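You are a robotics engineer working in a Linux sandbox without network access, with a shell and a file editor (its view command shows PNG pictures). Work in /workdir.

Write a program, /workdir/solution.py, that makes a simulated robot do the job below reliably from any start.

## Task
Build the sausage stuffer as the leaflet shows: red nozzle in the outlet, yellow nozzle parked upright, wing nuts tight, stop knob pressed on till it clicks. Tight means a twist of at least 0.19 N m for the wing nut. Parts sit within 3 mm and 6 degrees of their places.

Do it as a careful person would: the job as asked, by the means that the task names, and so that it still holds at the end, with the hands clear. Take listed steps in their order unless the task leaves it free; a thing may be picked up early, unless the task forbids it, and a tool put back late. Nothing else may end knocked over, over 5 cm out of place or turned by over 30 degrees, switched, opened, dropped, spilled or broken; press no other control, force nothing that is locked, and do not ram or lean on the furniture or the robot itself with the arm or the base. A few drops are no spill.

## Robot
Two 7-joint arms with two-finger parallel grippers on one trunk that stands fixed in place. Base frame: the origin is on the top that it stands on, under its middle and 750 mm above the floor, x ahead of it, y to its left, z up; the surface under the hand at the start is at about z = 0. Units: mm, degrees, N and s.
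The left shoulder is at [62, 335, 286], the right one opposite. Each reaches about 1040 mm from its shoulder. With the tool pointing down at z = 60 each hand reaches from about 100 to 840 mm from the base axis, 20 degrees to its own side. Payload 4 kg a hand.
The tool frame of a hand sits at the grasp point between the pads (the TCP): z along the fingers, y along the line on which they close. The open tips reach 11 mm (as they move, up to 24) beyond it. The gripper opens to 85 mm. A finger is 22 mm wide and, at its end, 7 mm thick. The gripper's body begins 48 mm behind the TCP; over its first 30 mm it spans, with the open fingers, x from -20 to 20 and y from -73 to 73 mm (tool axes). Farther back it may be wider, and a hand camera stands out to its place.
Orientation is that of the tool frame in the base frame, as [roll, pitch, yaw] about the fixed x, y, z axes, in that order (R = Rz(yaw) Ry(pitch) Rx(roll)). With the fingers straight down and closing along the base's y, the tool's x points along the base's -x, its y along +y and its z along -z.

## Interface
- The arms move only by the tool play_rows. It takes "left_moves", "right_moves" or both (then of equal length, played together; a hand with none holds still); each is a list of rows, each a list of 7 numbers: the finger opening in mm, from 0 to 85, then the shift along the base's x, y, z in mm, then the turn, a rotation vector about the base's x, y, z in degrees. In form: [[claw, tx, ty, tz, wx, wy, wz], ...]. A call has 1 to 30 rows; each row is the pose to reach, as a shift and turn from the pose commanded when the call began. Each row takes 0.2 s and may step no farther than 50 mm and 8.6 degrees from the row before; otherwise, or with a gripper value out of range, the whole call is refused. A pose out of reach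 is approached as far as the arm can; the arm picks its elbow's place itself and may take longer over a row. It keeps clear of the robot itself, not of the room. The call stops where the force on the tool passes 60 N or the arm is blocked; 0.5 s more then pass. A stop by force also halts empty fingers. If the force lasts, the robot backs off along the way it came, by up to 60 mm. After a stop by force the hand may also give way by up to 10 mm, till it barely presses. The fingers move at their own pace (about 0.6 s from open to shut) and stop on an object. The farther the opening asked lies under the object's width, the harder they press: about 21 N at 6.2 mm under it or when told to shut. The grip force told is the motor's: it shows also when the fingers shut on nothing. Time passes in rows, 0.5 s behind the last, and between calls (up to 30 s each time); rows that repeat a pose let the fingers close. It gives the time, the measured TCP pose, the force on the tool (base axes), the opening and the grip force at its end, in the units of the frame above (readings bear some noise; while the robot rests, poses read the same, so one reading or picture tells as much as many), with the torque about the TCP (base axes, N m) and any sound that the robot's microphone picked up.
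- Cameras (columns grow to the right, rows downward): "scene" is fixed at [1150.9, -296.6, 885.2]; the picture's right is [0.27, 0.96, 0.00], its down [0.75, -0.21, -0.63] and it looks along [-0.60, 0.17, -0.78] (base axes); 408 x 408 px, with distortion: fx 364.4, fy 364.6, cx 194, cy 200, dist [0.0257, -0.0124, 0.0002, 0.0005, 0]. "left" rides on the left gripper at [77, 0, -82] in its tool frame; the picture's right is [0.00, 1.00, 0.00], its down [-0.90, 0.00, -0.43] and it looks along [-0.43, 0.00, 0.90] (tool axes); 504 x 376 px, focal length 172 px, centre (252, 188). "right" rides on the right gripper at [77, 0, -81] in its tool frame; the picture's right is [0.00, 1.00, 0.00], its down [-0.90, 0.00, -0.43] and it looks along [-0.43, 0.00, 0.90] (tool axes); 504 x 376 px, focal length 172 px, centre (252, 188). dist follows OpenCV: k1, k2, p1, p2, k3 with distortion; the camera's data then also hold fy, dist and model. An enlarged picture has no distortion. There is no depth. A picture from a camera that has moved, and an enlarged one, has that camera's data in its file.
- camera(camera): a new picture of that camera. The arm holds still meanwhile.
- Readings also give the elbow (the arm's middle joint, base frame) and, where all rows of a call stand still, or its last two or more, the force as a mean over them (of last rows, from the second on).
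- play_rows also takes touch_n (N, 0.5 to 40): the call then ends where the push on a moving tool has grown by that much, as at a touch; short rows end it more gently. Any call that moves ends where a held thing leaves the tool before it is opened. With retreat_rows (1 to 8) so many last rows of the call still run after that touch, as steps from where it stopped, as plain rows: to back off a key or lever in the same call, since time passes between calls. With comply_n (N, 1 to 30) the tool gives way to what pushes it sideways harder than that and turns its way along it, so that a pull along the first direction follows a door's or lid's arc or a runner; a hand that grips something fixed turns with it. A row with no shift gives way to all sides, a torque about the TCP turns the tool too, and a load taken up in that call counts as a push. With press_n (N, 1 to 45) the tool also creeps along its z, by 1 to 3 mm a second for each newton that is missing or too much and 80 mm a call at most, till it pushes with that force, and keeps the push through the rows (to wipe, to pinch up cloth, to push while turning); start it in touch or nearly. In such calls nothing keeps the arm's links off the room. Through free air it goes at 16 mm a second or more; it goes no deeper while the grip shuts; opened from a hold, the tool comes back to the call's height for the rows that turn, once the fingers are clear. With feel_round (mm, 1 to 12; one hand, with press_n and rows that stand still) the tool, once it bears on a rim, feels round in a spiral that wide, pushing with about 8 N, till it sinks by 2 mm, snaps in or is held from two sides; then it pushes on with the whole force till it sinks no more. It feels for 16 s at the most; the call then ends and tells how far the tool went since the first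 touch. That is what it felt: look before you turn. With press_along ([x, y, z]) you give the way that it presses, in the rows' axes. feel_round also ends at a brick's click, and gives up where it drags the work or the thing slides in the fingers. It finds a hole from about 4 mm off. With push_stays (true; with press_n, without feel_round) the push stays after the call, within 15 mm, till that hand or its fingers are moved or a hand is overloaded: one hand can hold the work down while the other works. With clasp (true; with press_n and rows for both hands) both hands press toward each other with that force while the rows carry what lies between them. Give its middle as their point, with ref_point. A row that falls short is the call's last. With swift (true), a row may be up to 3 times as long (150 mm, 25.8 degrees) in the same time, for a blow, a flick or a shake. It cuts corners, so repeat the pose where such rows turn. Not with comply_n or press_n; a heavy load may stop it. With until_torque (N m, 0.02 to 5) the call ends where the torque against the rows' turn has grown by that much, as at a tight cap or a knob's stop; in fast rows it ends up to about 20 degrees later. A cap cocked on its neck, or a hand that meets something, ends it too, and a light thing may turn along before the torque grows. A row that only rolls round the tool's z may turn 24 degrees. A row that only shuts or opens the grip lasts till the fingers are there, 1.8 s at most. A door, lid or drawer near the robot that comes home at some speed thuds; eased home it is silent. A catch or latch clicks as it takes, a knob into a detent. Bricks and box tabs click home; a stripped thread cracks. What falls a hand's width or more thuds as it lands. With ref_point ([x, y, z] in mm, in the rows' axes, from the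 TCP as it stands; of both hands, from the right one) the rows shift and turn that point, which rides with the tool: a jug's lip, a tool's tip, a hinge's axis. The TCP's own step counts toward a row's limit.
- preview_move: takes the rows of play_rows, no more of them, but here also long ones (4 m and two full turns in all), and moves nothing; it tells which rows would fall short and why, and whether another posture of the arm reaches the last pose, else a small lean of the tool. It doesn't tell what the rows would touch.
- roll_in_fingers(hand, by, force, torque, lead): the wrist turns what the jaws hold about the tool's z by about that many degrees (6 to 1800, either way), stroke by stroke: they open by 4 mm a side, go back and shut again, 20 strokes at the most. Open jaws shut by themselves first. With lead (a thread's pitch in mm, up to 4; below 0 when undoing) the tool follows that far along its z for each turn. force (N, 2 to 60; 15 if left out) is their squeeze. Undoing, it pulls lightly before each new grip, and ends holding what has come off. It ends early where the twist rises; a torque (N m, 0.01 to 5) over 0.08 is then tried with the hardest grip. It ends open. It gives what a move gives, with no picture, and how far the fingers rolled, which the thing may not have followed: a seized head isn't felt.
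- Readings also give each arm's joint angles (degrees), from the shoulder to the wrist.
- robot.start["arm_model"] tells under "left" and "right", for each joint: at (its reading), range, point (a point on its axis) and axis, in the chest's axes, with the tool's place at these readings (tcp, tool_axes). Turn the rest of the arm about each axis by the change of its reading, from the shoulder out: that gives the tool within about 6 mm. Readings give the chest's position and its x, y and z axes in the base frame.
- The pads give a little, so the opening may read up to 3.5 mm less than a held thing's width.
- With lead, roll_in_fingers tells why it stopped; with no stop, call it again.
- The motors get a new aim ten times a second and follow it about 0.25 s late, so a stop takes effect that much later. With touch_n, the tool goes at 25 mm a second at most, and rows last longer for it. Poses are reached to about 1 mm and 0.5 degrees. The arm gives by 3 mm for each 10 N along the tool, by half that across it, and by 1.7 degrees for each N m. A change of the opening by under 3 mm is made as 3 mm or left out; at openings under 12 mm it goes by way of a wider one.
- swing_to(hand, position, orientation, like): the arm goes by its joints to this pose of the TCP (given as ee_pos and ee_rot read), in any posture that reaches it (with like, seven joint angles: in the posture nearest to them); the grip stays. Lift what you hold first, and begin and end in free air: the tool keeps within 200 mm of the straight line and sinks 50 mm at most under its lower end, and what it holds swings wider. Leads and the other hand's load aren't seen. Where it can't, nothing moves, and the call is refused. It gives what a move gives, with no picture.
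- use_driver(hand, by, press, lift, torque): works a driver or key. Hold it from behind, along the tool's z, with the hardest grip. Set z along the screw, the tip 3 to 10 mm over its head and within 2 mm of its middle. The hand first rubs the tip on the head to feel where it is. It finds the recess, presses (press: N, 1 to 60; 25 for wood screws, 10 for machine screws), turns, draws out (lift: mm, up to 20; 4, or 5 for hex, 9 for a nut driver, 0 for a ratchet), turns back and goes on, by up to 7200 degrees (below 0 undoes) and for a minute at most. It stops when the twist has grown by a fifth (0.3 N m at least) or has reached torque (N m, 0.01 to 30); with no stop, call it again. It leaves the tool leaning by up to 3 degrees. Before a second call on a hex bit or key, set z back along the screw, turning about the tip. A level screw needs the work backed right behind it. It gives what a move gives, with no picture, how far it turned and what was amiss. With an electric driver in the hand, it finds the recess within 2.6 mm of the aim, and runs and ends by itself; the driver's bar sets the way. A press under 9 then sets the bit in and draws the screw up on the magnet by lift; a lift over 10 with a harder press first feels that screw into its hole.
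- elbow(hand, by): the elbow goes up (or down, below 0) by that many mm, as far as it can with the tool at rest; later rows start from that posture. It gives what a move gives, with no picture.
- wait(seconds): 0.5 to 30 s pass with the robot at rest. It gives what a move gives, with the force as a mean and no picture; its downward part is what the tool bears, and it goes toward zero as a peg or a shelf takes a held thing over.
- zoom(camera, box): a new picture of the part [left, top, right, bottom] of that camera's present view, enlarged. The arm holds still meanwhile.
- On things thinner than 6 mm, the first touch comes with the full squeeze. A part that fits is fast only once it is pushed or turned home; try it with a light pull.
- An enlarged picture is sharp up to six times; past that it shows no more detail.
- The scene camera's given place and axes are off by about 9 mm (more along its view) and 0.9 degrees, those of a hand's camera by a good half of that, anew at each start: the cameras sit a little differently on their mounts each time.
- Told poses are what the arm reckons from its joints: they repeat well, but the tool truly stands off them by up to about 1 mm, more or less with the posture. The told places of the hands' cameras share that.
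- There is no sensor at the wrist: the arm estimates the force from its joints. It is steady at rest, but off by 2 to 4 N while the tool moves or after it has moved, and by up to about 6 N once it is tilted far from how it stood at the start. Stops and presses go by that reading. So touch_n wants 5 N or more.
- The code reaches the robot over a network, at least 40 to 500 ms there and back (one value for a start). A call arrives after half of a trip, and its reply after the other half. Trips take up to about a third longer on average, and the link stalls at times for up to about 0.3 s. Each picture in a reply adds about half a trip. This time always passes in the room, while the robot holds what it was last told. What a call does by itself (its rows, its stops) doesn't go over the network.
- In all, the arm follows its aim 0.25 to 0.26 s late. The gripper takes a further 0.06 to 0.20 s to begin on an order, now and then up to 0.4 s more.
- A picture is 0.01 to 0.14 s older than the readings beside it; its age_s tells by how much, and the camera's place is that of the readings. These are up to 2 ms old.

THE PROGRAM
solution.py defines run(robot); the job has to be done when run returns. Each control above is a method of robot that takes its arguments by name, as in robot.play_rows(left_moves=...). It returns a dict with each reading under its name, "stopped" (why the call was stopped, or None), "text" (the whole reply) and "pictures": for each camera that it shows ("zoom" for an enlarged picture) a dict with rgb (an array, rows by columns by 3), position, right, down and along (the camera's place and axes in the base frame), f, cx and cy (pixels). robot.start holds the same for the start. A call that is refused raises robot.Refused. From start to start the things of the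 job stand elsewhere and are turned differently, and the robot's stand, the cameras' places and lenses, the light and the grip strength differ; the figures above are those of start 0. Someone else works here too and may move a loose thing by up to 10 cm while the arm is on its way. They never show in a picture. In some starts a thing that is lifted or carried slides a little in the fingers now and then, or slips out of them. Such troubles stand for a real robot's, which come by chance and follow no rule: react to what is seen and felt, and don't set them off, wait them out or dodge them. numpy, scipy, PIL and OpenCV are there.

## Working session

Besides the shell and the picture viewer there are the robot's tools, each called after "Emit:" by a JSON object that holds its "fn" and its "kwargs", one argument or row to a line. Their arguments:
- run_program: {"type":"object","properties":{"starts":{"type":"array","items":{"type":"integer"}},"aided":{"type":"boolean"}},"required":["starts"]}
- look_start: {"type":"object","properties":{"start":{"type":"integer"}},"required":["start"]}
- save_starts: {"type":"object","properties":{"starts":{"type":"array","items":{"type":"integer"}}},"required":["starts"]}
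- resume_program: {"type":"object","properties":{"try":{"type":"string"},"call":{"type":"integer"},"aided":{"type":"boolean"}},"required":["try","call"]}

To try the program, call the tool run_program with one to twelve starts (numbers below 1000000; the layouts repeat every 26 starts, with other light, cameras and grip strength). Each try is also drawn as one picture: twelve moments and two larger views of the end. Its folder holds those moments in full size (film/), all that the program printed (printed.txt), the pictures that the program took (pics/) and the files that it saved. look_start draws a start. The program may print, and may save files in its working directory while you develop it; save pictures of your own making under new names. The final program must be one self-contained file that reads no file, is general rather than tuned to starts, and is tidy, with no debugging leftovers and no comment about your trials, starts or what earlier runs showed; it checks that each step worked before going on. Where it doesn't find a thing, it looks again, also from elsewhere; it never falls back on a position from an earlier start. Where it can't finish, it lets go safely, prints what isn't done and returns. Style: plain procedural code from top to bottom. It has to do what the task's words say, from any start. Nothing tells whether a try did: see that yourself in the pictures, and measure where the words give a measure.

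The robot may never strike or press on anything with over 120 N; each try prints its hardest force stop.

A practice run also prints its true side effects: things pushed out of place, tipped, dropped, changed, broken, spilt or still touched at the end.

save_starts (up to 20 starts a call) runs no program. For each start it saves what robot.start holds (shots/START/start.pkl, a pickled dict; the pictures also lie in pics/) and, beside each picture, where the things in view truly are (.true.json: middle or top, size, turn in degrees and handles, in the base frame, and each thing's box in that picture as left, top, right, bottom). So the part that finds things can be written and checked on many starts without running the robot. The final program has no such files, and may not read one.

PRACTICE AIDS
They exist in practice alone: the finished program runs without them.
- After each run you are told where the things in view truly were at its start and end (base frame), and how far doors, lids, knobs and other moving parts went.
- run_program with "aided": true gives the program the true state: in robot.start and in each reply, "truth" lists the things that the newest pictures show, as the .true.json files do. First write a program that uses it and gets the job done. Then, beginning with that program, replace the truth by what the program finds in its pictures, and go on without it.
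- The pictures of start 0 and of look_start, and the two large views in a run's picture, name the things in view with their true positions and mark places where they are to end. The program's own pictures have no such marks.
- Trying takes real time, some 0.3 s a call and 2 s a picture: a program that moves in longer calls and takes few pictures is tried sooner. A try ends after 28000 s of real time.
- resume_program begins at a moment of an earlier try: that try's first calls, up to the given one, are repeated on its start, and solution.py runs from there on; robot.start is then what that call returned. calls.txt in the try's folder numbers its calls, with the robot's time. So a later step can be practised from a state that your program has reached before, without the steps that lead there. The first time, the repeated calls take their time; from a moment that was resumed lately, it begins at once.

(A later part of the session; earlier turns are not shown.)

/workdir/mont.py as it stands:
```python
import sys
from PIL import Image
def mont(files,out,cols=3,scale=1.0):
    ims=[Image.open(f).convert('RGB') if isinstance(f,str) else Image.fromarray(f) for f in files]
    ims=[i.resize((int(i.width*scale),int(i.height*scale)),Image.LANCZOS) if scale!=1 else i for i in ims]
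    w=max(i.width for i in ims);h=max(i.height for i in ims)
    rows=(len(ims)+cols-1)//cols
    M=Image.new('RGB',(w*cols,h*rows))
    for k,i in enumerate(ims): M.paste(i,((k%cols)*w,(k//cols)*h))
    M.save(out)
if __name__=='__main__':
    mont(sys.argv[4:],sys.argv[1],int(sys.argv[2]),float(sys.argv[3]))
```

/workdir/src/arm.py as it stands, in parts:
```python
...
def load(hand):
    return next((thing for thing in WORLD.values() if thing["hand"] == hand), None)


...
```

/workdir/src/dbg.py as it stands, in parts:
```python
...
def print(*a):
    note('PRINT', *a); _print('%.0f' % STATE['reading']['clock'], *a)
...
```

```bash
cd /workdir && cat src/find.py && cat fl.py nt.sh dry.sh && cat sim.py | head -150
```

```text
# ---------------------------------------------------------------- finding things

LYING = turn(y=90)
RESTS = {  # the ways in which a thing lies at rest, the usual one first
    "bed": [np.eye(4)],
    "leaflet": [np.eye(4)],
    "gasket": [np.eye(4)],
    "barrel": [np.eye(4), LYING],
    "piston": [np.eye(4), turn(y=100.5)],
    "head": [np.eye(4), turn(x=150), turn(x=210), turn(y=-160), turn(y=145)],
    "washer": [np.eye(4)],
    "nut": [np.eye(4), turn(x=57), LYING @ turn(z=22), LYING @ turn(z=-22), turn(x=180)],
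    "knob": [np.eye(4), LYING, turn(x=180)],
    "crank": [turn(x=90), turn(x=-90)],
    "red nozzle": [LYING, turn(y=94), turn(y=78), np.eye(4)],
    "fork": [np.eye(4), LYING],
    "yellow nozzle": [np.eye(4), turn(y=97), turn(y=78)],
}
HOLDER_HEIGHTS = {"gasket": 8.0, "washer": 8.0, "red nozzle": 5.0}
CLEAR_SHARE = {"head": 0.6, "fork": 0.6, "nut": 0.6, "bed": 0.7}  # of its edges, what a good picture shows; else 0.78
SURE, LIKELY = 0.88, 0.5


def ramp(value, low, high):
    return np.clip((value - low) / (high - low), 0, 1)


def lattice(low, high, step):
    """Points in rows and columns over a rectangle at z = 0."""
    x, y = np.meshgrid(np.arange(low[0], high[0], step), np.arange(low[1], high[1], step))
    return np.dstack([x, y, 0 * x])


def cover(pic, screens, margin):
    """A mask of the pixels that lie on some shapes or within a margin of them."""
    aim(pic)
    mask = np.zeros(pic["rgb"].shape[:2], np.uint8)
    for shape, T in screens:
        for body in shape:
            pixels, depth = project(pic, apply(T, hull_points(body)))
            if depth.min() > 1:
                cv2.fillConvexPoly(mask, cv2.convexHull(np.clip(pixels, -2e4, 2e4).round().astype(np.int32)), 1)
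    return (cv2.distanceTransform(1 - mask, cv2.DIST_L2, 3) <= margin).astype(np.float32)


def unexplained(pic, thing):
    """A mask of the pixels where a thing may show: those that the hands and the other known things leave free."""
    beneath = [] if thing["kind"] == "leaflet" else [WORLD.get("board"), WORLD.get("holders")]
    return 1 - cover(pic, screens_in(pic, [thing] + beneath), 1.5)


def colour_map(pic, colour):
    """How much each pixel looks like a colour, with the board taken as grey."""
    if not pic["colours"]:
        logs = np.log(cv2.GaussianBlur(pic["rgb"].astype(np.float32), (0, 0), 0.9) + 5)
        grey = np.full(3, np.median(logs))
        if "board" in WORLD:
            board, taken = WORLD["board"], cover(pic, screens_in(pic, [WORLD["board"]]), 2)
            pixels = project(pic, apply(board["pose"], lattice(*bounds(board), 7).reshape(-1, 3)))[0]
            pixels = pixels[inside(pic, pixels) & (sample(taken, pixels) < 0.5)]
            if len(pixels) > 12:
                grey = np.median(sample(logs, pixels), axis=0)
        red, green, blue = np.moveaxis(logs - grey.astype(np.float32), -1, 0)
        a, b, light = red - green, blue - green, (red + green + blue) / 3
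        plain = ramp(np.hypot(a, b), 0.3, 0.15)
        pic["colours"] = dict(
            green=ramp(a, -0.06, -0.2) * ramp(b, 0.05, -0.1), red=ramp(a + 0.7 * b, 0.25, 0.45),
            yellow=ramp(b, -0.5, -0.7) * ramp(a, 0.55, 0.4) * ramp(light, -1.0, -0.7),
            brass=ramp(b, -0.33, -0.48) * ramp(a, 0.1, 0.2) * ramp(a, 0.6, 0.48) * ramp(light, -0.1, -0.4),
            black=plain * ramp(light, -0.5, -0.85), white=plain * ramp(light, 0.1, 0.24), grey=plain * ramp(light, -0.9, -0.6))
    return pic["colours"][colour]


@lru_cache(maxsize=None)
def paint(kind):
    """The main colour of a thing, and points of its skin that have it."""
    points, colours = skin(kind, 12 if kind == "leaflet" else 3)
    colour = colours[colours != ""][0]
    points = points[colours == colour]
    return colour, points[::len(points) // 200 + 1]


def colour_contrast(thing, pics):
    """By how much more a thing's painted skin shows its colour than the rim round it does."""
    colour, points = paint(thing["kind"])
    within, around = [], [0.0]
    for pic in pics:
        eye, T = aim(pic), placed(thing, pic["tools"])
        pixels, depth = project(pic, apply(T, points))
        seen = inside(pic, pixels)
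        seen[seen] = ~hidden(apply(T, points[seen]), eye, screens_in(pic, [thing]))
        within += list(sample(colour_map(pic, colour), pixels[seen]))
        gap = max(1.5 * pic["f"] / depth.mean(), 2)
        rim = cover(pic, [(thing["shape"], T)], 5 * gap) - cover(pic, [(thing["shape"], T)], gap)
        around += list(colour_map(pic, colour)[rim * unexplained(pic, thing) > 0][::7])
    return np.sum(within) / max(len(within), 20) - np.mean(around)


def match(thing, pics):
    """How well the pictures' edges bear a thing's pose out; 1 is as well as can be expected."""
    return agreement(thing, pics) / CLEAR_SHARE.get(thing["kind"], 0.78)


def likeness(thing, pics):
    return match(thing, pics) * (0.3 + 0.7 * ramp(colour_contrast(thing, pics), 0, 0.35))


def showing(pics, point, rim=0):
    """The pictures that show a base point, the sharpest first."""
    for pic in pics:
        aim(pic)
    seen = [pic for pic in pics if inside(pic, project(pic, point)[0], rim)]
    return sorted(seen, key=lambda pic: project(pic, point)[1] / pic["f"])


def beside_board(points):
    """How far base points lie outside the board's outline; below 0 they are over it."""
    if "board" not in WORLD:
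        return -np.ones(np.shape(points)[:-1])
    local = apply(inv(WORLD["board"]["pose"]), points)
    return outline_distance(SHAPES["board"][0], np.moveaxis(local, -1, 0)[:2])


def floor_under(point):
    """The height of the board at a point, or of the table beside it."""
    board = WORLD["bed"]["pose"][2, 3] if "bed" in WORLD else BOARD_THICK
    return board - BOARD_THICK * (beside_board(point) > 0)


def resting(kind, R, point, floor):
    """The pose of a thing that lies on the floor, turned by R, with its painted middle over a point."""
    centre = apply(R, paint(kind)[1].mean(0))
    lowest = min(apply(R, hull_points(body))[:, 2].min() for body in SHAPES[kind])
    return shift(point[0] - centre[0], point[1] - centre[1], floor - lowest) @ R


def colour_spots(thing, pics, plane, count):
    """The places over a lattice at which the pictures hold most of a thing's colour; those far off the board count less."""
    kind = thing["kind"]
    colour, points = paint(kind)
    step = norm(plane[0, 1] - plane[0, 0])
    spread = np.sqrt(np.sort(points.var(0))[1:].mean()) / step
    middles = [apply(resting(kind, R, (0, 0), 0), points.mean(0))[2] for R in RESTS[kind][:2]]
    masks, peaks = [unexplained(pic, thing) for pic in pics], 0
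    for height in {round(z / 12) * 12 + lift for z in middles for lift in (-8, 4)}:
        total = weight = 0
        for pic, mask in zip(pics, masks):
            pixels = project(pic, plane + height * Z)[0]
            free = sample(mask, pixels) * inside(pic, pixels)
            total, weight = total + free * sample(colour_map(pic, colour), pixels), weight + free
        share = total / (weight + 0.5)
        peaks = np.maximum(peaks, cv2.GaussianBlur(share, (0, 0), spread) - cv2.GaussianBlur(share, (0, 0), 2.2 * spread))
    if kind != "leaflet":
        peaks = peaks * np.interp(beside_board(plane), [25, 50, 130], [1, 0.4, 0.15])
    spots = []
    while len(spots) < count and peaks.max() > 0.012:
        spots.append(plane[np.unravel_index(np.argmax(peaks), peaks.shape)])
        peaks[norm(plane - spots[-1]) < max(2 * spread * step, 16)] = 0
    return spots


def poses_at(kind, spot, usual):
    """Sets of poses in which a thing may lie at a spot: in its usual way, or else in all the others."""
    floor = floor_under(spot)
    floors = [floor] + ([floor + HOLDER_HEIGHTS[kind]] if usual and kind in HOLDER_HEIGHTS else [])
    ways = RESTS[kind][:1] if usual else RESTS[kind][1:] + [turn(y=14) @ RESTS[kind][0], turn(x=14) @ RESTS[kind][0]]
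    sets = []
    for R, height in product(ways, floors):
        upright = R[2, 2] ** 2 > 0.99
        whole = 1 if upright and kind in ROUND else 180 if upright and kind in ("nut", "fork") else 360
        sets.append([resting(kind, turn(z=yaw) @ R, spot, height) for yaw in range(0, whole, 20 if kind in SMALL else 12)])
    return sets


def try_spot(thing, pics, spot, usual):
    """The best pose of a thing near a spot, after its likeness."""
    reach = 6 + size(thing) / 4
    views = showing(pics, spot, -30)[:3]
    best = 0.0, thing["pose"]
    tries = [scan(thing, views, poses, grid(reach, reach / 7), reach / 7) for poses in poses_at(thing["kind"], spot, usual)]
    for _, thing["pose"] in sorted(tries, key=lambda found: -found[0])[:3] if views else []:
        narrow_down(thing, views, reach / 4, (X, Y), apply(thing["pose"], np.mean(bounds(thing), axis=0)), Z, 10)
        fit([([thing], [2, 2, 0.7, 1, 1, 4] if usual else [3, 3, 3, 5, 5, 5])], views, (1.2, 0.7, 0.5, 0.3))
        best = max(best, (likeness(thing, views) * (1 if usual else 0.92), thing["pose"]), key=lambda found: found[0])
    return best


def find(kind, pics, plane, not_at=()):
    """Searches pictures for a thing that isn't among the known ones. Gives it with its likeness."""
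    thing = new_thing(kind, np.eye(4))
    spots = [spot for spot in colour_spots(thing, pics, plane, 14) if all(norm((spot - other)[:2]) > 20 for other in not_at)]
    best = 0.0, thing["pose"]
    for usual, spot in [(True, spot) for spot in spots] + [(False, spot) for spot in spots[:8]]:
        if best[0] < SURE:
            best = max(best, try_spot(thing, pics, spot, usual), key=lambda found: found[0])
    thing["pose"] = best[1]
    return thing, best[0]


def board_plane(margin=130, step=3):
    low, high = bounds(WORLD["board"])
    return apply(WORLD["board"]["pose"], lattice(low - margin, high + margin, step))


def find_board(pics):
    """The board that the bed stands on."""
    board = new_thing("board", WORLD["bed"]["pose"].copy())
    narrow_down(board, pics, 110, (X, Y), None, Z, 20)
    fit([([board], [5, 5, 0.1, 0.01, 0.01, 1])], pics, (3, 2, 1))
    return board, match(board, pics)
import sys,pickle,glob
from off import *
log=pickle.load(open(glob.glob(f'/workdir/runs/{sys.argv[1]}/log.pkl')[0],'rb')); a,b=map(int,sys.argv[2:4])
for i,(n,kw,r) in enumerate(log,1):
    if a<=i<=b and 'left_width' in r:
        h='left' if 'left_moves' in kw or kw.get('hand')=='left' else 'right'; T=toolof(r,h); rows=kw.get(h+'_moves',[])
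        print(i,'%.0f'%r['clock'],h[0],len(rows),{k:v for k,v in kw.items() if 'moves' not in k and n=='play_rows'} or '',T[:3,3].round(1),'cam %.0f lean %.0f'%(heading(T[:3,0]),angle_between(T[:3,2],-Z)),'F',r[h+'_wrist_force'],'Tz',r[h+'_torque'][2],'w',r[h+'_width'],*([np.round(r[h+'_joint angles']).astype(int).tolist()] if len(sys.argv)>4 else []),(r['stopped'] or '')[:60],'REACH' if 'out of reach' in r['text'] else '')
#!/bin/bash
sed -e 's/stopped in row \([0-9]*\) (\([a-z]*\) hand): the force on the tool changed by as much as was asked[^|]*/TOUCH r\1 /' -e 's/stopped in row \([0-9]*\) (\([a-z]*\) hand): the torque grew[^|]*/TORQUE r\1 /' -e 's/  */ /g' "$@"
#!/bin/bash
export OMP_NUM_THREADS=1 OPENBLAS_NUM_THREADS=1; cd /workdir
a=("$@"); [ $# = 0 ] && a=($(seq 0 25)); n=$(( (${#a[@]}+1)/2 ))
python3 sim.py "${a[@]:0:n}" > /tmp/d1.txt 2>&1 & python3 sim.py "${a[@]:n}" > /tmp/d2.txt 2>&1; wait
cat /tmp/d1.txt /tmp/d2.txt | uniq | cut -c1-230
# dry run of the control flow and the planner with a perfect robot and perfect sight
import os,sys; os.environ['SRC']='geo parts see find arm grip scene job'
from off import *
import off
from tr import truth
G=vars(off); VERB=int(os.environ.get('V',0))
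G['note']=lambda *a: VERB and print('   ',*[('%.2f'%x) if isinstance(x,float) else x for x in a]); G['shot']=lambda *a: None
G['inbed']=lambda T: p6(inv(WORLD['bed']['pose'])@T)
class Fake:
    class Refused(Exception): pass
    def __init__(s,start): s.start=start; s.T={h:toolof(start,h) for h in HANDS}; s.w={h:85.0 for h in HANDS}; s.clock=0; s.span=0; s.calls=0
    def reply(s,stopped=None,text=''):
        r=dict(text=text,stopped=stopped,clock=s.clock); s.calls+=1
        for h in HANDS:
            r[h+'_ee_pos']=s.T[h][:3,3].tolist(); r[h+'_ee_rot']=Rotation.from_matrix(s.T[h][:3,:3]).as_euler('xyz',degrees=True).tolist()
            r[h+'_width']=s.w[h]; r[h+'_wrist_force']=[0,0,0]; r[h+'_torque']=[0,0,0]
        return r
    def wait(s,seconds): s.clock+=seconds; return s.reply()
    def zoom(s,camera,box): s.clock+=1; return dict(text='',stopped=None,pictures=dict(zoom=s.start['pictures'][camera]))
    def swing_to(s,hand,position,orientation,like):
        T=shift(*position); T[:3,:3]=Rotation.from_euler('xyz',orientation,degrees=True).as_matrix(); s.T[hand]=T; s.clock+=5; return s.reply()
    def play_rows(s,**kw):
        h='left' if 'left_moves' in kw else 'right'; rows=kw[h+'_moves']; A=s.T[h]; prev=A; assert 1<=len(rows)<=30
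        s.clock+=1
        for i,r in enumerate(rows):
            T=shift(*r[1:4])@about(A[:3,3],turn(*r[4:]))@A; d=rotvec(inv(prev)@T); m=norm((T-prev)[:3,3]); s.clock+=.2
            assert m<=50 and (norm(d)<=8.6 or (norm(d)<=24 and norm(d[:2])<.01 and m<.01)),(m,d)
            if strain(h,T)>1.1 and s.clock>15: print('   STRAIN',h,strain(h,T),p6(T))
            assert 0<=r[0]<=85
            prev=s.T[h]=T; s.w[h]=r[0] if r[0]>0 else s.span
            if 'until_torque' in kw and depth_of(s.nut)<0.6 and i>=1: return s.reply('torque')
            if kw.get('touch_n',0)>20 and i>=1: return s.reply('touch','heard: snap')
        return s.reply()
def odd(t):
    k=KIND[t['name']]; tilt=t.get('tilt',0)
    if k in('nut','knob','barrel') and tilt>8:
        R={'nut':turn(x=tilt) if tilt<70 else LYING@turn(z=22),'knob':LYING,'barrel':turn(x=tilt)}[k]
        return resting(k,turn(z=t['yaw'])@R,t['centre'],floor_under(np.array(t['centre'])))
    return truepose(t)
def seed(s):
    n={}; TR=sorted(truth(s),key=lambda t:t['name'] not in('stuffer bed','stuffer board'))
    for t in TR:
        k=KIND[t['name']]; n[k]=n.get(k,0)+1
        WORLD[k+(' %d'%n[k] if k in('nut','washer') else '')]=new_thing(k,odd(t))
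        if 'bed' in WORLD and 'board' in WORLD and 'holders' not in WORLD:
            B=WORLD['bed']['pose']; B[2,3]=12; WORLD['bed']['seat']=np.eye(4); WORLD['board']['pose']=B.copy(); WORLD['holders']=new_thing('holders',B.copy())
def stub_way(name,pics): WORLD[name]['pose']=spun_like(seat_of(name),WORLD[name]['pose'][:3,0]) if name!='crank' else seat_of(name); return 1.0
G.update(settle=lambda *a:1.0,settle_held=lambda *a:1.0,fit=lambda *a:None,match=lambda *a:1.0,narrow_down=lambda *a:None,fit_on_way=stub_way)
_take,_stroke,_tamp=take,stroke,tamp
def take2(name,plan):
    STATE['robot'].span=plan['grip']['span']; T=plan['pick']@plan['grip']['pose']
    G.setdefault('SUM',[]).append('%s%s:%.1f/%d'%(name[:2],plan['hand'][0].upper(),plan['cost'],angle_between(T[:3,2],-Z))); return _take(name,plan)
def stroke2(name,step): STATE['robot'].nut=name; STATE['robot'].span=18; return _stroke(name,step)
G.update(take=take2,stroke=stroke2)
def dry(s,change=None):
    reset(); STATE.update({'last seen':{}},opening={h:85.0 for h in HANDS},aimed={},active=None); G['SUM']=[]
    robot=Fake(pickle.load(open(f'/workdir/shots/{s}/start.pkl','rb'))); G['explore']=lambda: (seed(s),change and change()) and None; t=time.time()
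    def nosearch(name): raise SystemExit('search for '+name)
    G['search']=nosearch
    try: run(robot)
    except SystemExit as e: print(e)
    print(s,'clock %.0f calls %d cpu %.0f'%(robot.clock,robot.calls,time.time()-t),' '.join(G['SUM']),flush=True)
if __name__=='__main__':
    for s in map(int,sys.argv[1:]): dry(s)
```

```bash
cd /workdir && ls runs | tail -12 && grep -n "PRINT" runs/019_start112/notes.txt | head -12; grep -n "PRINT" runs/019_start118/notes.txt | head
```

```text
018_start38
018_start39
018_start45
018_start51
019_start104
019_start107
019_start109
019_start112
019_start113
019_start117
019_start118
019_start124
34:[61 141s] PRINT barrel: it is not where it was seen
78:[120 245s] PRINT head: the right hand fell short of its aim
83:[124 249s] PRINT head: the right hand fell short of its aim
88:[128 253s] PRINT head: the right hand fell short of its aim
93:[132 258s] PRINT head: the right hand fell short of its aim
98:[136 262s] PRINT head: the right hand fell short of its aim
103:[140 267s] PRINT head: the right hand fell short of its aim
108:[144 271s] PRINT head: the right hand fell short of its aim
113:[148 276s] PRINT head: the right hand fell short of its aim
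114:[149 277s] PRINT Stopped: gave up on the head. Not done: head, washer 1, washer 2, nut 1, nut 2, tightening, knob, crank, red nozzle, fork, yellow nozzle.
118:[152 281s] PRINT last move: the right hand fell short of its aim
122:[156 286s] PRINT last move: the right hand fell short of its aim
36:[67 166s] PRINT barrel: it is not where it was seen
76:[123 300s] PRINT head: the right hand fell short of its aim
81:[127 306s] PRINT head: the right hand fell short of its aim
86:[131 312s] PRINT head: the right hand fell short of its aim
91:[135 317s] PRINT head: the right hand fell short of its aim
96:[139 323s] PRINT head: the right hand fell short of its aim
101:[143 328s] PRINT head: the right hand fell short of its aim
106:[147 333s] PRINT head: the right hand fell short of its aim
111:[151 339s] PRINT head: the right hand fell short of its aim
112:[152 340s] PRINT Stopped: gave up on the head. Not done: head, washer 1, washer 2, nut 1, nut 2, tightening, knob, crank, red nozzle, fork, yellow nozzle.
```

```bash
cd /workdir && sed -n 66,84p runs/019_start112/notes.txt | cut -c1-420; python3 fl.py 019_start112 108 122 j; sed -n 66,78p runs/019_start118/notes.txt | cut -c1-420; python3 fl.py 019_start118 112 124 j
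```

```text
[108 223s]   miss [-0.38  0.5   0.59] 0.37
[110 225s] line piston held [0.06 0.04 0.  ] [-0.01  0.03  0.  ] 1.02 barrel [-0.06  0.26  0.01] 1.10
[110 225s]   miss [-0.38  0.5  -0.12] 0.39
[112 227s] line piston held [-0.04  0.18 -0.07] [-0.09 -0.06  0.  ] 1.01 barrel [ 0.01 -0.09  0.01] 1.09
[112 227s]   miss [ 0.19  0.52 -0.27] 0.30
[114 236s] slide piston short -0.07 F [0.6 1.3 4.6] w 12.00
[117 240s] inspect piston 0.84 gap 2.53 tilt 0.56 [   0.9    -0.89   60.22    0.65    0.33 -139.46]
[117 240s] checkpoint head cpu 80
[117 240s] take head right cost 0.80 span 42 lean 0.13
[118 242s] play_rows right hand out of reach, approached as far as the arm can: row 3 (row 3: joint 6, 7 at its end (1 is at the shoulder); short by 27.0 mm and 6.0 degrees)
[119 244s] play_rows right hand out of reach, approached as far as the arm can: row 1 (row 1: joint 6, 7 at its end (1 is at the shoulder); short by 9.0 mm and 2.0 degrees)
[120 245s] play_rows right hand out of reach, approached as far as the arm can: row 1 (row 1: joint 6, 7 at its end (1 is at the shoulder); short by 9.0 mm and 2.0 degrees)
[120 245s] PRINT head: the right hand fell short of its aim
[121 246s] take head right cost 0.80 span 42 lean 0.13
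[122 247s] play_rows right hand out of reach, approached as far as the arm can: row 1 (row 1: joint 6, 7 at its end (1 is at the shoulder); short by 9.0 mm and 2.0 degrees)
[123 248s] play_rows right hand out of reach, approached as far as the arm can: row 1 (row 1: joint 6, 7 at its end (1 is at the shoulder); short by 9.0 mm and 2.0 degrees)
[124 249s] play_rows right hand out of reach, approached as far as the arm can: row 1 (row 1: joint 6, 7 at its end (1 is at the shoulder); short by 11.0 mm and 2.0 degrees)
[124 249s] PRINT head: the right hand fell short of its aim
[125 250s] take head right cost 0.80 span 42 lean 0.13
109 225 r 2  [460.  -63.4 377.9] cam 176 lean 1 F [-1.0, -1.5, 0.1] Tz -0.09 w 12.0 [71, 50, 106, 66, -57, 117, -175]  
111 227 r 2  [459.  -62.9 377.7] cam 176 lean 1 F [-0.9, 0.0, -0.4] Tz -0.12 w 12.0 [72, 51, 107, 67, -57, 117, -175]  
113 234 r 30 {'touch_n': 10} [459.8 -63.1 275.2] cam 176 lean 1 F [-0.9, 0.1, -0.6] Tz 0.11 w 12.0 [76, 57, 103, 83, -58, 104, -169]  
114 236 r 6 {'touch_n': 10} [460.2 -63.1 256.3] cam 176 lean 1 F [0.6, 1.3, 4.6] Tz 0.1 w 12.0 [76, 58, 102, 85, -59, 102, -168]  
115 238 r 2  [459.8 -63.2 256.3] cam 176 lean 1 F [0.3, 0.9, 1.1] Tz 0.11 w 23.2 [76, 58, 102, 85, -59, 102, -168]  
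116 240 r 6  [459.3 -63.3 300. ] cam 176 lean 1 F [0.4, 0.3, 1.2] Tz 0.0 w 23.2 [75, 55, 103, 80, -56, 106, -171]  
118 242 r 19  [436.1 -38.7 294.7] cam 168 lean 1 F [-1.4, 0.2, 2.7] Tz 0.0 w 56.4 [77, 65, 117, 81, -66, 117, -175]  REACH
119 244 r 12  [434.1 -38.4 292.8] cam 168 lean 1 F [-0.1, 0.2, 1.1] Tz 0.07 w 56.4 [77, 65, 117, 82, -66, 117, -176]  REACH
120 245 r 12  [432.1 -37.8 290.7] cam 167 lean 1 F [-0.3, 0.8, 1.4] Tz 0.0 w 56.4 [77, 65, 117, 83, -66, 117, -176]  REACH
121 246 r 0  [432.1 -38.  290.8] cam 167 lean 1 F [-0.3, 1.0, 1.4] Tz 0.01 w 56.4 [77, 65, 117, 82, -66, 117, -176]  
122 247 r 12  [429.9 -37.3 288.3] cam 167 lean 1 F [-2.1, 0.8, 1.2] Tz -0.05 w 56.4 [78, 65, 117, 83, -66, 117, -176]  REACH
[112 276s] line piston held [ 0.08 -0.36 -0.04] [ 0.09  0.04 -0.  ] 1.05 barrel [0.03 0.03 0.04] 1.10
[112 276s]   miss [ 0.6  -0.46  0.16] 0.28
[114 279s] line piston held [-0.18  0.34 -0.07] [-0.01 -0.07  0.  ] 1.07 barrel [-0.28  0.18  0.02] 1.11
[116 289s] slide piston short 0.72 F [-0.1 -0.8  3.8] w 11.50
[119 293s] inspect piston 0.78 gap 0.87 tilt 0.31 [ -0.64  -0.02  62.78   0.18   0.28 -65.6 ]
[119 293s] checkpoint head cpu 91
[119 293s] take head right cost 0.80 span 42 lean 0.36
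[121 297s] play_rows right hand out of reach, approached as far as the arm can: row 4 (row 4: joint 6, 7 at its end (1 is at the shoulder); short by 8.0 mm and 4.0 degrees)
[122 299s] play_rows right hand out of reach, approached as far as the arm can: row 2 (row 2: joint 6, 7 at its end (1 is at the shoulder); short by 11.0 mm and 5.0 degrees)
[123 300s] play_rows right hand out of reach, approached as far as the arm can: row 2 (row 2: joint 6, 7 at its end (1 is at the shoulder); short by 12.0 mm and 5.0 degrees)
[123 300s] PRINT head: the right hand fell short of its aim
[124 302s] take head right cost 0.80 span 42 lean 0.36
[125 303s] play_rows right hand out of reach, approached as far as the arm can: row 2 (row 2: joint 6, 7 at its end (1 is at the shoulder); short by 12.0 mm and 5.0 degrees)
113 279 r 2  [460.    5.9 378.8] cam -110 lean 1 F [0.7, -0.3, -3.9] Tz -0.22 w 11.5 [12, 53, -98, 54, 62, 115, 175]  
115 286 r 30 {'touch_n': 10} [460.1   5.3 275. ] cam -110 lean 1 F [0.2, -0.7, -2.6] Tz 0.04 w 11.5 [6, 60, -96, 71, 63, 103, 167]  
116 289 r 6 {'touch_n': 10} [459.8   6.5 258. ] cam -110 lean 1 F [-0.1, -0.8, 3.8] Tz -0.08 w 11.5 [6, 61, -95, 73, 64, 101, 166]  
117 291 r 2  [459.8   6.3 258. ] cam -110 lean 1 F [-0.2, -1.1, -1.1] Tz -0.06 w 22.8 [6, 61, -95, 73, 64, 101, 166]  
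118 293 r 6  [459.3   4.6 299.7] cam -110 lean 1 F [0.9, -0.8, -2.0] Tz -0.27 w 22.8 [7, 58, -96, 68, 62, 105, 169]  
120 296 r 2  [459.5   4.7 312.5] cam -110 lean 1 F [0.8, -0.7, -2.6] Tz -0.18 w 56.0 [8, 57, -96, 66, 61, 106, 170]  
121 297 r 24  [421.5  26.  311.6] cam -93 lean 1 F [1.1, 0.7, -1.2] Tz -0.21 w 56.0 [14, 66, -113, 70, 73, 117, 175]  REACH
122 299 r 22  [414.1  28.4 307.5] cam -90 lean 1 F [1.3, 0.1, -0.2] Tz -0.16 w 56.0 [14, 66, -114, 71, 74, 118, 175]  REACH
123 300 r 21  [406.5  31.1 302.3] cam -88 lean 2 F [1.0, -0.7, -1.2] Tz 0.04 w 56.0 [14, 67, -114, 73, 74, 117, 176]  REACH
124 302 r 0  [406.5  31.1 302.3] cam -88 lean 2 F [1.1, -0.7, -1.1] Tz 0.05 w 56.0 [14, 67, -114, 73, 74, 117, 176]  
```

```bash
cd /workdir && python3 fl.py 019_start112 1 110 j | awk '$3=="r"' | cut -c1-200 | sed 's/F \[[^]]*\] Tz [-0-9.]* //' ; python3 - <<'E'
import pickle
s=pickle.load(open('/workdir/shots/0/start.pkl','rb'))
import json; print(json.dumps(s['arm_model'])[:3000])
E
```

```text
3 11 r 3  [ 419.6 -188.2  399.8] cam -180 lean 0 w 85.2 [-10, 14, -41, 77, 9, 92, 150]  
4 19 r 0  [ 319.7 -449.7  410.1] cam -20 lean 0 w 85.2 [-15, -4, 9, 92, 1, 93, 4]  
27 56 r 14  [425.1  -9.4 417.8] cam 20 lean 0 w 85.2 [30, 26, -22, 54, 10, 101, -28]  
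30 59 r 6  [459.6 -64.6 344.6] cam 1 lean 0 w 85.2 [22, 24, -18, 70, 7, 87, -38]  
32 63 r 13  [459.4 -63.7 344.9] cam 71 lean 0 w 85.2 [15, 26, -32, 69, 14, 88, 26]  
34 68 r 8  [ 598.7 -180.   401.3] cam 45 lean 0 w 85.2 [9, 39, -22, 34, 15, 108, 24]  
38 71 r 7  [ 625.6 -309.9  401. ] cam 45 lean 0 w 85.2 [-4, 41, -21, 31, 14, 109, 38]  
42 106 r 11  [ 715.3 -298.8   96.1] cam 96 lean 1 w 24.4 [-7, 62, -29, 48, 26, 75, 82]  
44 108 r 4  [ 714.6 -299.7   78.7] cam 96 lean 1 w 24.4 [-7, 63, -28, 50, 26, 73, 82]  
45 111 r 9 {'touch_n': 10} [ 714.9 -299.    45.2] cam 97 lean 0 w 24.4 [-8, 65, -28, 52, 27, 68, 81]  
47 113 r 2  [ 715.  -299.1   45.7] cam 97 lean 0 w 7.2 [-8, 65, -28, 52, 27, 68, 81]  
48 115 r 6  [ 714.6 -299.4   76. ] cam 97 lean 0 w 7.2 [-8, 63, -28, 51, 26, 72, 82]  
49 122 r 29  [431.2 -35.4 130.4] cam 46 lean 0 w 6.8 [25, 35, -21, 95, 16, 52, -6]  
52 125 r 5  [431.4 -36.4 109.9] cam 45 lean 2 w 6.8 [24, 36, -21, 99, 16, 46, -6]  
54 127 r 2  [431.5 -36.4 110.1] cam 45 lean 2 w 6.8 [24, 36, -21, 99, 16, 46, -6]  
56 130 r 4 {'touch_n': 10} [431.6 -36.5 102.8] cam 45 lean 2 w 6.8 [24, 37, -21, 100, 16, 45, -7]  
57 131 r 2  [431.5 -36.5 102.9] cam 45 lean 2 w 18.0 [24, 37, -21, 100, 16, 45, -7]  
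58 133 r 6  [431.  -37.9 147.7] cam 45 lean 2 w 18.0 [23, 32, -22, 97, 14, 51, -5]  
60 141 r 30  [ 597.3 -158.9  170.6] cam -84 lean 0 w 85.2 [22, 41, 8, 73, -6, 67, -97]  
62 143 r 0  [ 597.3 -158.9  170.8] cam -84 lean 0 w 85.2 [22, 41, 8, 73, -6, 67, -97]  
63 147 r 13  [ 566.  -151.6  358. ] cam -12 lean 0 w 85.2 [16, 32, -7, 53, 4, 95, -34]  
65 150 r 12  [ 576.6 -182.2  357.8] cam 48 lean 0 w 85.2 [6, 34, -22, 52, 12, 96, 24]  
67 156 r 12  [ 611.3 -108.3  170.1] cam 113 lean 1 w 85.2 [8, 49, -32, 63, 26, 74, 75]  
69 158 r 4  [ 611.7 -108.9  154.1] cam 113 lean 0 w 85.2 [7, 50, -32, 65, 26, 72, 75]  
70 161 r 9 {'touch_n': 10} [ 611.  -109.5  120.1] cam 113 lean 0 w 85.2 [7, 52, -32, 68, 26, 67, 74]  
72 163 r 2  [ 611.3 -109.5  120.7] cam 113 lean 0 w 85.2 [7, 52, -32, 68, 26, 67, 74]  
73 164 r 2  [ 611.3 -109.7  120.8] cam 113 lean 0 w 80.4 [7, 52, -32, 68, 26, 67, 74]  
74 166 r 6  [ 611.4 -109.5  150.7] cam 113 lean 0 w 80.4 [7, 50, -32, 65, 26, 71, 75]  
75 169 r 9  [ 610.7 -109.8  350.6] cam 113 lean 0 w 80.4 [13, 46, -32, 34, 23, 104, 82]  
76 174 r 17  [459.8 -63.9 350.5] cam 15 lean 0 w 80.0 [23, 24, -18, 68, 7, 88, -24]  
77 176 r 8  [459.5 -63.5 212.9] cam 15 lean 0 w 80.0 [23, 29, -17, 87, 9, 65, -26]  
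80 179 r 5  [459.3 -64.4 192.3] cam 15 lean 0 w 80.0 [23, 30, -16, 89, 9, 62, -26]  
82 181 r 2  [459.5 -64.2 192.6] cam 15 lean 0 w 80.0 [23, 30, -16, 89, 9, 62, -26]  
84 183 r 2  [458.9 -62.8 193.4] cam 15 lean 0 w 80.0 [23, 30, -16, 89, 9, 62, -26]  
86 185 r 2  [458.7 -62.8 192.2] cam 15 lean 0 w 80.0 [23, 30, -16, 89, 9, 62, -26]  
88 187 r 2  [459.6 -63.3 192.9] cam 15 lean 0 w 80.0 [23, 30, -16, 89, 9, 62, -26]  
90 191 r 9 {'touch_n': 10} [459.6 -63.2 178.8] cam 15 lean 0 w 80.0 [23, 31, -16, 90, 10, 60, -26]  
91 192 r 2  [459.6 -63.3 178.9] cam 15 lean 0 w 85.2 [23, 31, -16, 90, 10, 60, -26]  
92 194 r 6  [459.4 -63.8 220.8] cam 15 lean 0 w 85.2 [23, 29, -16, 86, 8, 66, -26]  
94 199 r 15  [ 661.1 -371.1  243.1] cam -17 lean 0 w 34.4 [-6, 44, -4, 54, 3, 83, -14]  
96 202 r 4  [ 661.  -370.9  226.8] cam -17 lean 0 w 34.4 [-6, 44, -4, 56, 3, 80, -15]  
97 204 r 9 {'touch_n': 10} [ 661.3 -370.8  193.1] cam -17 lean 0 w 34.4 [-6, 45, -4, 60, 3, 75, -15]  
99 206 r 2  [ 661.4 -370.8  193.5] cam -17 lean 0 w 34.4 [-6, 45, -4, 60, 3, 75, -15]  
100 208 r 2  [ 661.1 -370.7  193.3] cam -17 lean 0 w 12.0 [-6, 45, -4, 59, 3, 75, -15]  
101 210 r 6  [ 661.  -371.5  224. ] cam -17 lean 0 w 12.0 [-6, 44, -4, 56, 3, 80, -14]  
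102 215 r 21  [459.9 -63.8 399. ] cam -74 lean 0 w 12.0 [34, 24, 1, 60, -1, 97, -108]  
105 221 r 24  [459.  -64.7 382.7] cam 176 lean 1 w 12.0 [71, 50, 107, 65, -56, 118, -175]  REACH
107 223 r 3  [460.  -63.6 378.6] cam 176 lean 1 w 12.0 [71, 50, 106, 66, -57, 117, -175]  
109 225 r 2  [460.  -63.4 377.9] cam 176 lean 1 w 12.0 [71, 50, 106, 66, -57, 117, -175]  
{"left": {"at": [24.67, 12.0, -17.64, 84.5, 3.65, 84.08, 137.63], "range": [[-175.0, 175.0], [-126.0, 126.0], [-175.0, 175.0], [2.0, 145.0], [-175.0, 175.0], [-117.0, 117.0], [-175.0, 175.0]], "point": [[60.0, 330.0, -128.3], [62.2, 334.9, 0.0], [104.7, 322.4, 205.8], [140.2, 299.4, 412.0], [289.2, 155.1, 390.8], [367.0, 84.1, 379.9], [366.9, 84.0, 212.4]], "axis": [[0.0, 0.0, -1.0], [0.4173, 0.9088, 0.0], [0.189, -0.0868, 0.9781], [0.667, 0.7424, -0.063], [0.7355, -0.6696, -0.1035], [0.6733, 0.7394, 0.0003], [0.0, 0.0005, -1.0]], "slides": [false, false, false, false, false, false, false], "tcp": [366.9, 84.1, 70.4], "tool_axes": [[-1.0, -0.0009, 0.0], [-0.0009, 1.0, 0.0005], [0.0, 0.0005, -1.0]]}, "right": {"at": [120.37, -30.68, 74.48, 100.58, 29.46, 88.73, 130.91], "range": [[-175.0, 175.0], [-126.0, 126.0], [-175.0, 175.0], [2.0, 145.0], [-175.0, 175.0], [-117.0, 117.0], [-175.0, 175.0]], "point": [[60.0, -330.0, -128.3], [64.6, -327.3, 0.0], [124.4, -416.7, 181.0], [174.6, -505.6, 365.0], [307.0, -344.6, 363.2], [376.3, -264.5, 360.7], [376.0, -264.6, 193.3]], "axis": [[0.0, 0.0, 1.0], [-0.8628, -0.5056, 0.0], [-0.258, 0.4403, -0.86], [-0.6499, 0.5796, 0.4917], [-0.6554, -0.7549, 0.0237], [-0.7551, 0.6556, 0.0], [0.001, 0.0011, 1.0]], "slides": [false, false, false, false, false, false, false], "tcp": [375.9, -264.7, 51.2], "tool_axes": [[-1.0, 0.0008, 0.001], [0.0008, 1.0, -0.0011], [-0.001, -0.0011, -1.0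]]}}
```

```bash
cd /workdir && cat kin0.py | head -80; cat off.py
```

```text
def arm_init(start):
    for h in('left','right'):
        m=start['arm_model'][h]; C=np.array(start['chest axes']).T; c=np.array(start['chest position'])
        S[h+'m']=dict(at=np.array(m['at']),lim=np.array(m['range']),pt=np.array(m['point'])@C.T+c,ax=np.array(m['axis'])@C.T,tcp=C@m['tcp']+c,R=C@np.array(m['tool_axes']).T)
def fk(h,q):
    m=S[h+'m']; Rs=Rot.from_rotvec(m['ax']*np.radians(q-m['at'])[:,None]).as_matrix()
    R=np.eye(3); t=np.zeros(3); P=np.zeros((7,3)); A=np.zeros((7,3))
    for i in range(7):
        P[i]=R@m['pt'][i]+t; A[i]=R@m['ax'][i]
        t=t+R@(m['pt'][i]-Rs[i]@m['pt'][i]); R=R@Rs[i]
    return R@m['tcp']+t,R@m['R'],P,A
def ik(h,p,R,q0,it=60):
    m=S[h+'m']; q=np.array(q0,float); lo,hi=m['lim'].T
    for k in range(it):
        t,Q,P,A=fk(h,q)
        e=np.r_[p-t,200*Rot.from_matrix(R@Q.T).as_rotvec()]
        J=np.vstack([np.cross(A,t-P).T,200*A.T])
        Ji=J.T@np.linalg.inv(J@J.T+100*np.eye(6))
        g=np.cross(A,P[3]-P)[:,2]*(np.arange(7)<3)/1000
        g=g-0.3*((q-(lo+hi)/2)/((hi-lo)/2))**7
        dq=Ji@e+(np.eye(7)-Ji@J)@g*(k<it-8)
        dq*=min(1,0.3/np.abs(dq).max()) if np.abs(dq).max()>0 else 1
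        q=np.clip(q+np.degrees(dq),lo+2,hi-2)
    t,Q,P,A=fk(h,q)
    return q,np.linalg.norm(np.r_[p-t,200*Rot.from_matrix(R@Q.T).as_rotvec()]),P
def bestik(h,p,R):
    q0=np.array(S['r'][h+'_joint angles']); best=None
    for d7 in(0,120,-120):
        q=q0.copy(); q[6]=d7
        q,e,P=ik(h,p,R,q)
        if e<1.5:
            lo,hi=S[h+'m']['lim'].T; c=np.max(np.abs((q-(lo+hi)/2)/((hi-lo)/2)))
            if best is None or c<best[0]: best=(c,q)
    return None if best is None else best[1]
def sync(h):
    S[h]['p'],S[h]['R']=meas(h)
def travel(h,p,R,zs=380):
    p=np.array(p,float); c=S[h]
    if c['p'][2]<zs-60: go(h,[c['p'][0],c['p'][1],zs-50]); sync(h)
    for z in (zs,zs-50,zs-80):
        top=np.array([p[0],p[1],max(z,p[2])]); q=bestik(h,top,R)
        if q is not None: break
    else: print('unreachable',h,p.round()); return False
    try:
        S['r']=S['robot'].swing_to(hand=h,position=top.tolist(),orientation=Rot.from_matrix(R).as_euler('xyz',degrees=True).tolist(),like=q.tolist())
    except S['robot'].Refused as e:
        print('refused',e); return False
    sync(h); go(h,p,R,hold=1); sync(h)
    return True
# offline helpers: load the library and a logged run
import pickle,sys,time,os,json,glob
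for f in os.environ.get('SRC','geo parts see').split():
    exec(compile(open(f'/workdir/src/{f}.py').read(),f'src/{f}.py','exec'))
from mont import mont
np.set_printoptions(precision=2,suppress=True,linewidth=170)
def toolof(r,h):
    T=shift(*r[h+'_ee_pos']); T[:3,:3]=Rotation.from_euler('xyz',r[h+'_ee_rot'],degrees=True).as_matrix(); return T
def topic(cam,p,r):
    T=shift(*p['position']); U,_,Vt=np.linalg.svd(np.column_stack([p['right'],p['down'],p['along']])); T[:3,:3]=U@Vt
    return dict(camera=cam,rgb=p['rgb'],told=T,pose=T,f=p['f'],centre=np.array([p['cx']-.5,p['cy']-.5]),blurred={},edges={},colours={},
      tools={h:toolof(r,h) for h in HANDS},widths={h:r[h+'_width'] for h in HANDS})
def loadlog(d):
    log=pickle.load(open(glob.glob(f'/workdir/runs/{d}/log.pkl')[0],'rb')); last=None; P=[]
    for n,kw,r in log:
        if 'left_width' in r: last=r
        if n=='zoom': P.append(topic(kw['camera'],r['pictures']['zoom'],last))
    return log,P
def reset():
    WORLD.clear()
    for c in HANDS+('scene',): CAMERAS[c]=dict(shape=[],pose=np.eye(4))
def overlay(pic,things,scale=1,gain=1.4):
    aim(pic)
    im=cv2.resize(np.clip(pic['rgb']*float(gain),0,255).astype(np.uint8),None,fx=scale,fy=scale,interpolation=cv2.INTER_CUBIC)
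    for t in things:
        px=visible_edges(pic,t['shape'],placed(t,pic['tools']),[] if t['kind']=='pads' else screens_in(pic,[t]))[1]
        for p in px: cv2.circle(im,tuple(((p+.5)*scale*16-8).astype(int)),12,(255,0,255),-1,cv2.LINE_AA,4)
    return im
def p6(T): return np.r_[T[:3,3],rotvec(T)]
KIND={'barrel gasket':'gasket','stuffer barrel':'barrel','stuffer piston':'piston','gear head':'head','thick washer':'washer','stuffer crank':'crank','wide nozzle':'red nozzle','thin nozzle':'yellow nozzle','nozzle fork':'fork','wing nut':'nut','stop knob':'knob','stuffer bed':'bed','sausage stuffer leaflet':'leaflet','stuffer board':'board'}
def mid(kind):
    c=corners(SHAPES[kind],np.eye(4)); return (c.min(0)+c.max(0))/2
def truepose(t):
    k=KIND[t['name']]; R=turn(z=t['yaw'])
    if k=='red nozzle': R=turn(z=135)@turn(y=90)
    if k=='crank': R=turn(z=135)@turn(y=-90)@turn(z=90)
    return shift(*t['centre'])@R@shift(*-mid(k))
```

```bash
cd /workdir && for s in 124 113 117 104 107 109; do echo == $s; grep -n "out of reach" runs/019_start$s/notes.txt | cut -c1-230 | head -4; done
```

```text
== 124
261:[560 1568s] play_rows right hand out of reach, approached as far as the arm can: row 6 (row 6: joint 1, 6 at its end (1 is at the shoulder); short by 7.0 mm and 0.0 degrees)
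262:[561 1570s] play_rows right hand out of reach, approached as far as the arm can: row 1 (row 1: joint 1, 6 at its end (1 is at the shoulder); short by 6.0 mm and 0.0 degrees)
263:[562 1571s] play_rows right hand out of reach, approached as far as the arm can: row 1 (row 1: joint 1, 6 at its end (1 is at the shoulder); short by 4.0 mm and 1.0 degrees)
265:[578 1598s] play_rows right hand out of reach, approached as far as the arm can: row 5 (row 5: joint 1 at its end (1 is at the shoulder); short by 31.0 mm and 0.0 degrees)
== 113
240:[526 1195s] play_rows right hand out of reach, approached as far as the arm can: row 6 (row 6: joint 1, 6 at its end (1 is at the shoulder); short by 13.0 mm and 0.0 degrees)
241:[527 1196s] play_rows right hand out of reach, approached as far as the arm can: row 1 (row 1: joint 1, 6 at its end (1 is at the shoulder); short by 8.0 mm and 0.0 degrees)
242:[528 1197s] play_rows right hand out of reach, approached as far as the arm can: row 1 (row 1: joint 1, 6 at its end (1 is at the shoulder); short by 6.0 mm and 0.0 degrees)
244:[544 1218s] play_rows right hand out of reach, approached as far as the arm can: row 5 (row 5: joint 1 at its end (1 is at the shoulder); short by 26.0 mm and 1.0 degrees)
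== 117
263:[631 1339s] play_rows right hand out of reach, approached as far as the arm can: row 6 (row 6: joint 1 at its end (1 is at the shoulder); short by 13.0 mm and 0.0 degrees)
264:[632 1340s] play_rows right hand out of reach, approached as far as the arm can: row 1 (row 1: joint 1 at its end (1 is at the shoulder); short by 11.0 mm and 0.0 degrees)
265:[633 1340s] play_rows right hand out of reach, approached as far as the arm can: row 1 (row 1: joint 1 at its end (1 is at the shoulder); short by 10.0 mm and 0.0 degrees)
267:[651 1354s] play_rows right hand out of reach, approached as far as the arm can: row 3 (row 3: joint 1 at its end (1 is at the shoulder); short by 13.0 mm and 0.0 degrees)
== 104
216:[382 847s] play_rows right hand out of reach, approached as far as the arm can: row 2 (row 2: joint 1 at its end (1 is at the shoulder); short by 13.0 mm and 0.0 degrees)
217:[383 848s] play_rows right hand out of reach, approached as far as the arm can: row 1 (row 1: joint 1 at its end (1 is at the shoulder); short by 11.0 mm and 0.0 degrees)
218:[384 848s] play_rows right hand out of reach, approached as far as the arm can: row 1 (row 1: joint 1 at its end (1 is at the shoulder); short by 11.0 mm and 0.0 degrees)
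220:[404 872s] play_rows right hand out of reach, approached as far as the arm can: row 5 (row 5: joint 1 at its end (1 is at the shoulder); short by 28.0 mm and 0.0 degrees)
== 107
== 109
```

```bash
cd /workdir && python3 fl.py 019_start104 296 322 j; grep -n "^\[\(29[6-9]\|3[01][0-9]\|32[0-2]\) " runs/019_start104/notes.txt | cut -c1-260
```

```text
297 606 r 5  [506.6 -88.  245.2] cam 119 lean 0 F [-0.3, -0.1, 0.0] Tz 0.04 w 18.0 [38, 30, 15, 79, -8, 73, 97]  
299 607 r 2  [506.  -87.2 245. ] cam 119 lean 1 F [1.6, 1.5, -1.9] Tz 0.06 w 18.0 [38, 30, 15, 78, -8, 74, 97]  
301 610 r 6 {'touch_n': 10} [506.3 -87.4 236.8] cam 119 lean 1 F [0.8, 0.0, 1.7] Tz 0.02 w 18.0 [37, 31, 15, 79, -8, 72, 97]  
302 615 r 9 {'press_n': 4} [507.2 -88.9 236.2] cam -61 lean 1 F [-0.3, -2.5, 4.6] Tz 0.11 w 18.0 [58, 37, 53, 80, -30, 78, -65]  
304 621 r 16  [505.9 -86.5 235.2] cam 119 lean 0 F [-0.6, 1.0, 0.1] Tz 0.16 w 18.0 [-7, 54, -81, 78, 53, 90, 51]  
305 626 r 9 {'until_torque': 0.6, 'press_n': 4} [507.3 -89.5 234.5] cam -61 lean 0 F [0.1, -3.9, 4.1] Tz 0.11 w 18.0 [10, 34, -32, 79, 18, 72, -104]  
307 634 r 16  [505.  -85.  233.3] cam 119 lean 0 F [2.5, 1.0, -0.9] Tz 0.02 w 18.0 [-6, 55, -82, 78, 54, 91, 50]  
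308 639 r 9 {'until_torque': 0.6, 'press_n': 4} [507.9 -90.8 232.8] cam -61 lean 0 F [3.2, -6.0, 5.6] Tz 0.16 w 18.0 [9, 34, -34, 79, 20, 72, -105]  
310 646 r 16  [503.7 -82.8 233.2] cam 119 lean 0 F [-1.1, -1.4, -0.2] Tz 0.14 w 18.0 [-6, 54, -81, 78, 53, 90, 50]  
311 649 r 9 {'until_torque': 0.6} [508.5 -91.9 232.8] cam -62 lean 1 F [5.2, -12.6, -1.5] Tz 0.01 w 18.0 [58, 37, 53, 81, -29, 76, -66]  
313 655 r 16  [503.4 -81.9 233.7] cam 118 lean 1 F [0.3, 1.7, -0.6] Tz 0.09 w 18.0 [-6, 54, -80, 78, 53, 90, 49]  
314 660 r 9 {'until_torque': 0.6, 'press_n': 4} [508.6 -91.6 232.8] cam -62 lean 0 F [4.8, -12.6, 5.5] Tz 0.04 w 18.0 [10, 34, -32, 79, 18, 72, -104]  
316 668 r 16  [501.4 -77.7 232.9] cam 119 lean 1 F [-2.2, 0.6, -0.3] Tz 0.04 w 18.0 [-4, 53, -79, 78, 52, 89, 50]  
317 670 r 9 {'until_torque': 0.6} [506.2 -82.  232.6] cam -61 lean 1 F [4.0, -5.3, -1.0] Tz -0.13 w 18.0 [59, 38, 55, 81, -32, 77, -64]  
319 672 r 0  [506.1 -81.9 232.6] cam -61 lean 0 F [3.7, -5.2, -1.1] Tz -0.15 w 18.0 [60, 38, 55, 81, -32, 77, -64]  
320 674 r 2  [506.1 -82.  232.6] cam -61 lean 1 F [-1.0, -0.4, -1.2] Tz -0.13 w 32.0 [60, 38, 55, 81, -32, 77, -64]  
321 676 r 6  [501.2 -77.7 272.8] cam -61 lean 1 F [0.3, 1.2, -0.8] Tz 0.12 w 32.0 [59, 36, 55, 76, -30, 83, -66]  
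322 679 r 12  [473.  -86.3 358. ] cam -1 lean 0 F [0.2, 0.4, -1.6] Tz 0.05 w 32.0 [56, 26, 43, 69, -17, 91, -17]  
190:[296 603s] held nut [ 0.06 -0.19  0.43] [-0.42 -0.05 -0.03] 1.22
191:[296 603s]   miss [-0.07 -0.31 21.26] 0.57
192:[298 606s] line nut 2 held [0.23 0.1  0.48] [-0.22  0.1   0.14] 1.20 bed [-0.31  0.45 -0.01] 1.03
193:[298 606s]   miss [ 0.38 -0.33 -0.2 ] 0.65
194:[300 607s] line nut 2 held [-0.42  0.02 -0.09] [-0.31  0.06 -0.06] 1.20 bed [ 0.01 -0.06  0.02] 1.12
195:[300 607s]   miss [-0.3   0.01 -0.33] 0.32
196:[301 610s] slide nut 2 short -0.13 F [0.8 0.  1.7] w 18.00
197:[303 615s] nut nut 2 [ -0.52 -66.01 196.89   1.25  -0.99  74.11] 1.12
198:[306 626s] nut nut 2 [  -0.36  -66.11  196.2    -0.11    0.1  -106.28] 1.18
199:[306 626s] stroke nut 2 turned 180.60 advance 180.39 False depth 6.50 T [-0.18, -0.24, 0.11]
200:[309 639s] nut nut 2 [ -0.3  -66.41 195.6    0.11   0.08  73.58] 1.14
201:[309 639s] stroke nut 2 turned 180.50 advance 180.14 False depth 5.90 T [-0.55, -0.09, 0.16]
202:[312 649s] nut nut 2 [   0.03  -66.76  195.76   -0.09    0.16 -107.1 ] 1.16
203:[312 649s] stroke nut 2 turned 180.70 advance 180.68 False depth 6.06 T [-0.36, -0.04, 0.01]
204:[315 660s] nut nut 2 [  0.39 -66.7  194.69   0.11   0.12  73.25] 1.16
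205:[315 660s] stroke nut 2 turned 179.89 advance 179.65 False depth 4.99 T [-0.34, 0.1, 0.04]
206:[318 670s] nut nut 2 [  0.37 -66.71 194.49  -0.02   0.01 -89.54] 0.21
207:[318 670s] PRINT nut 2: it does not show on its rod
```

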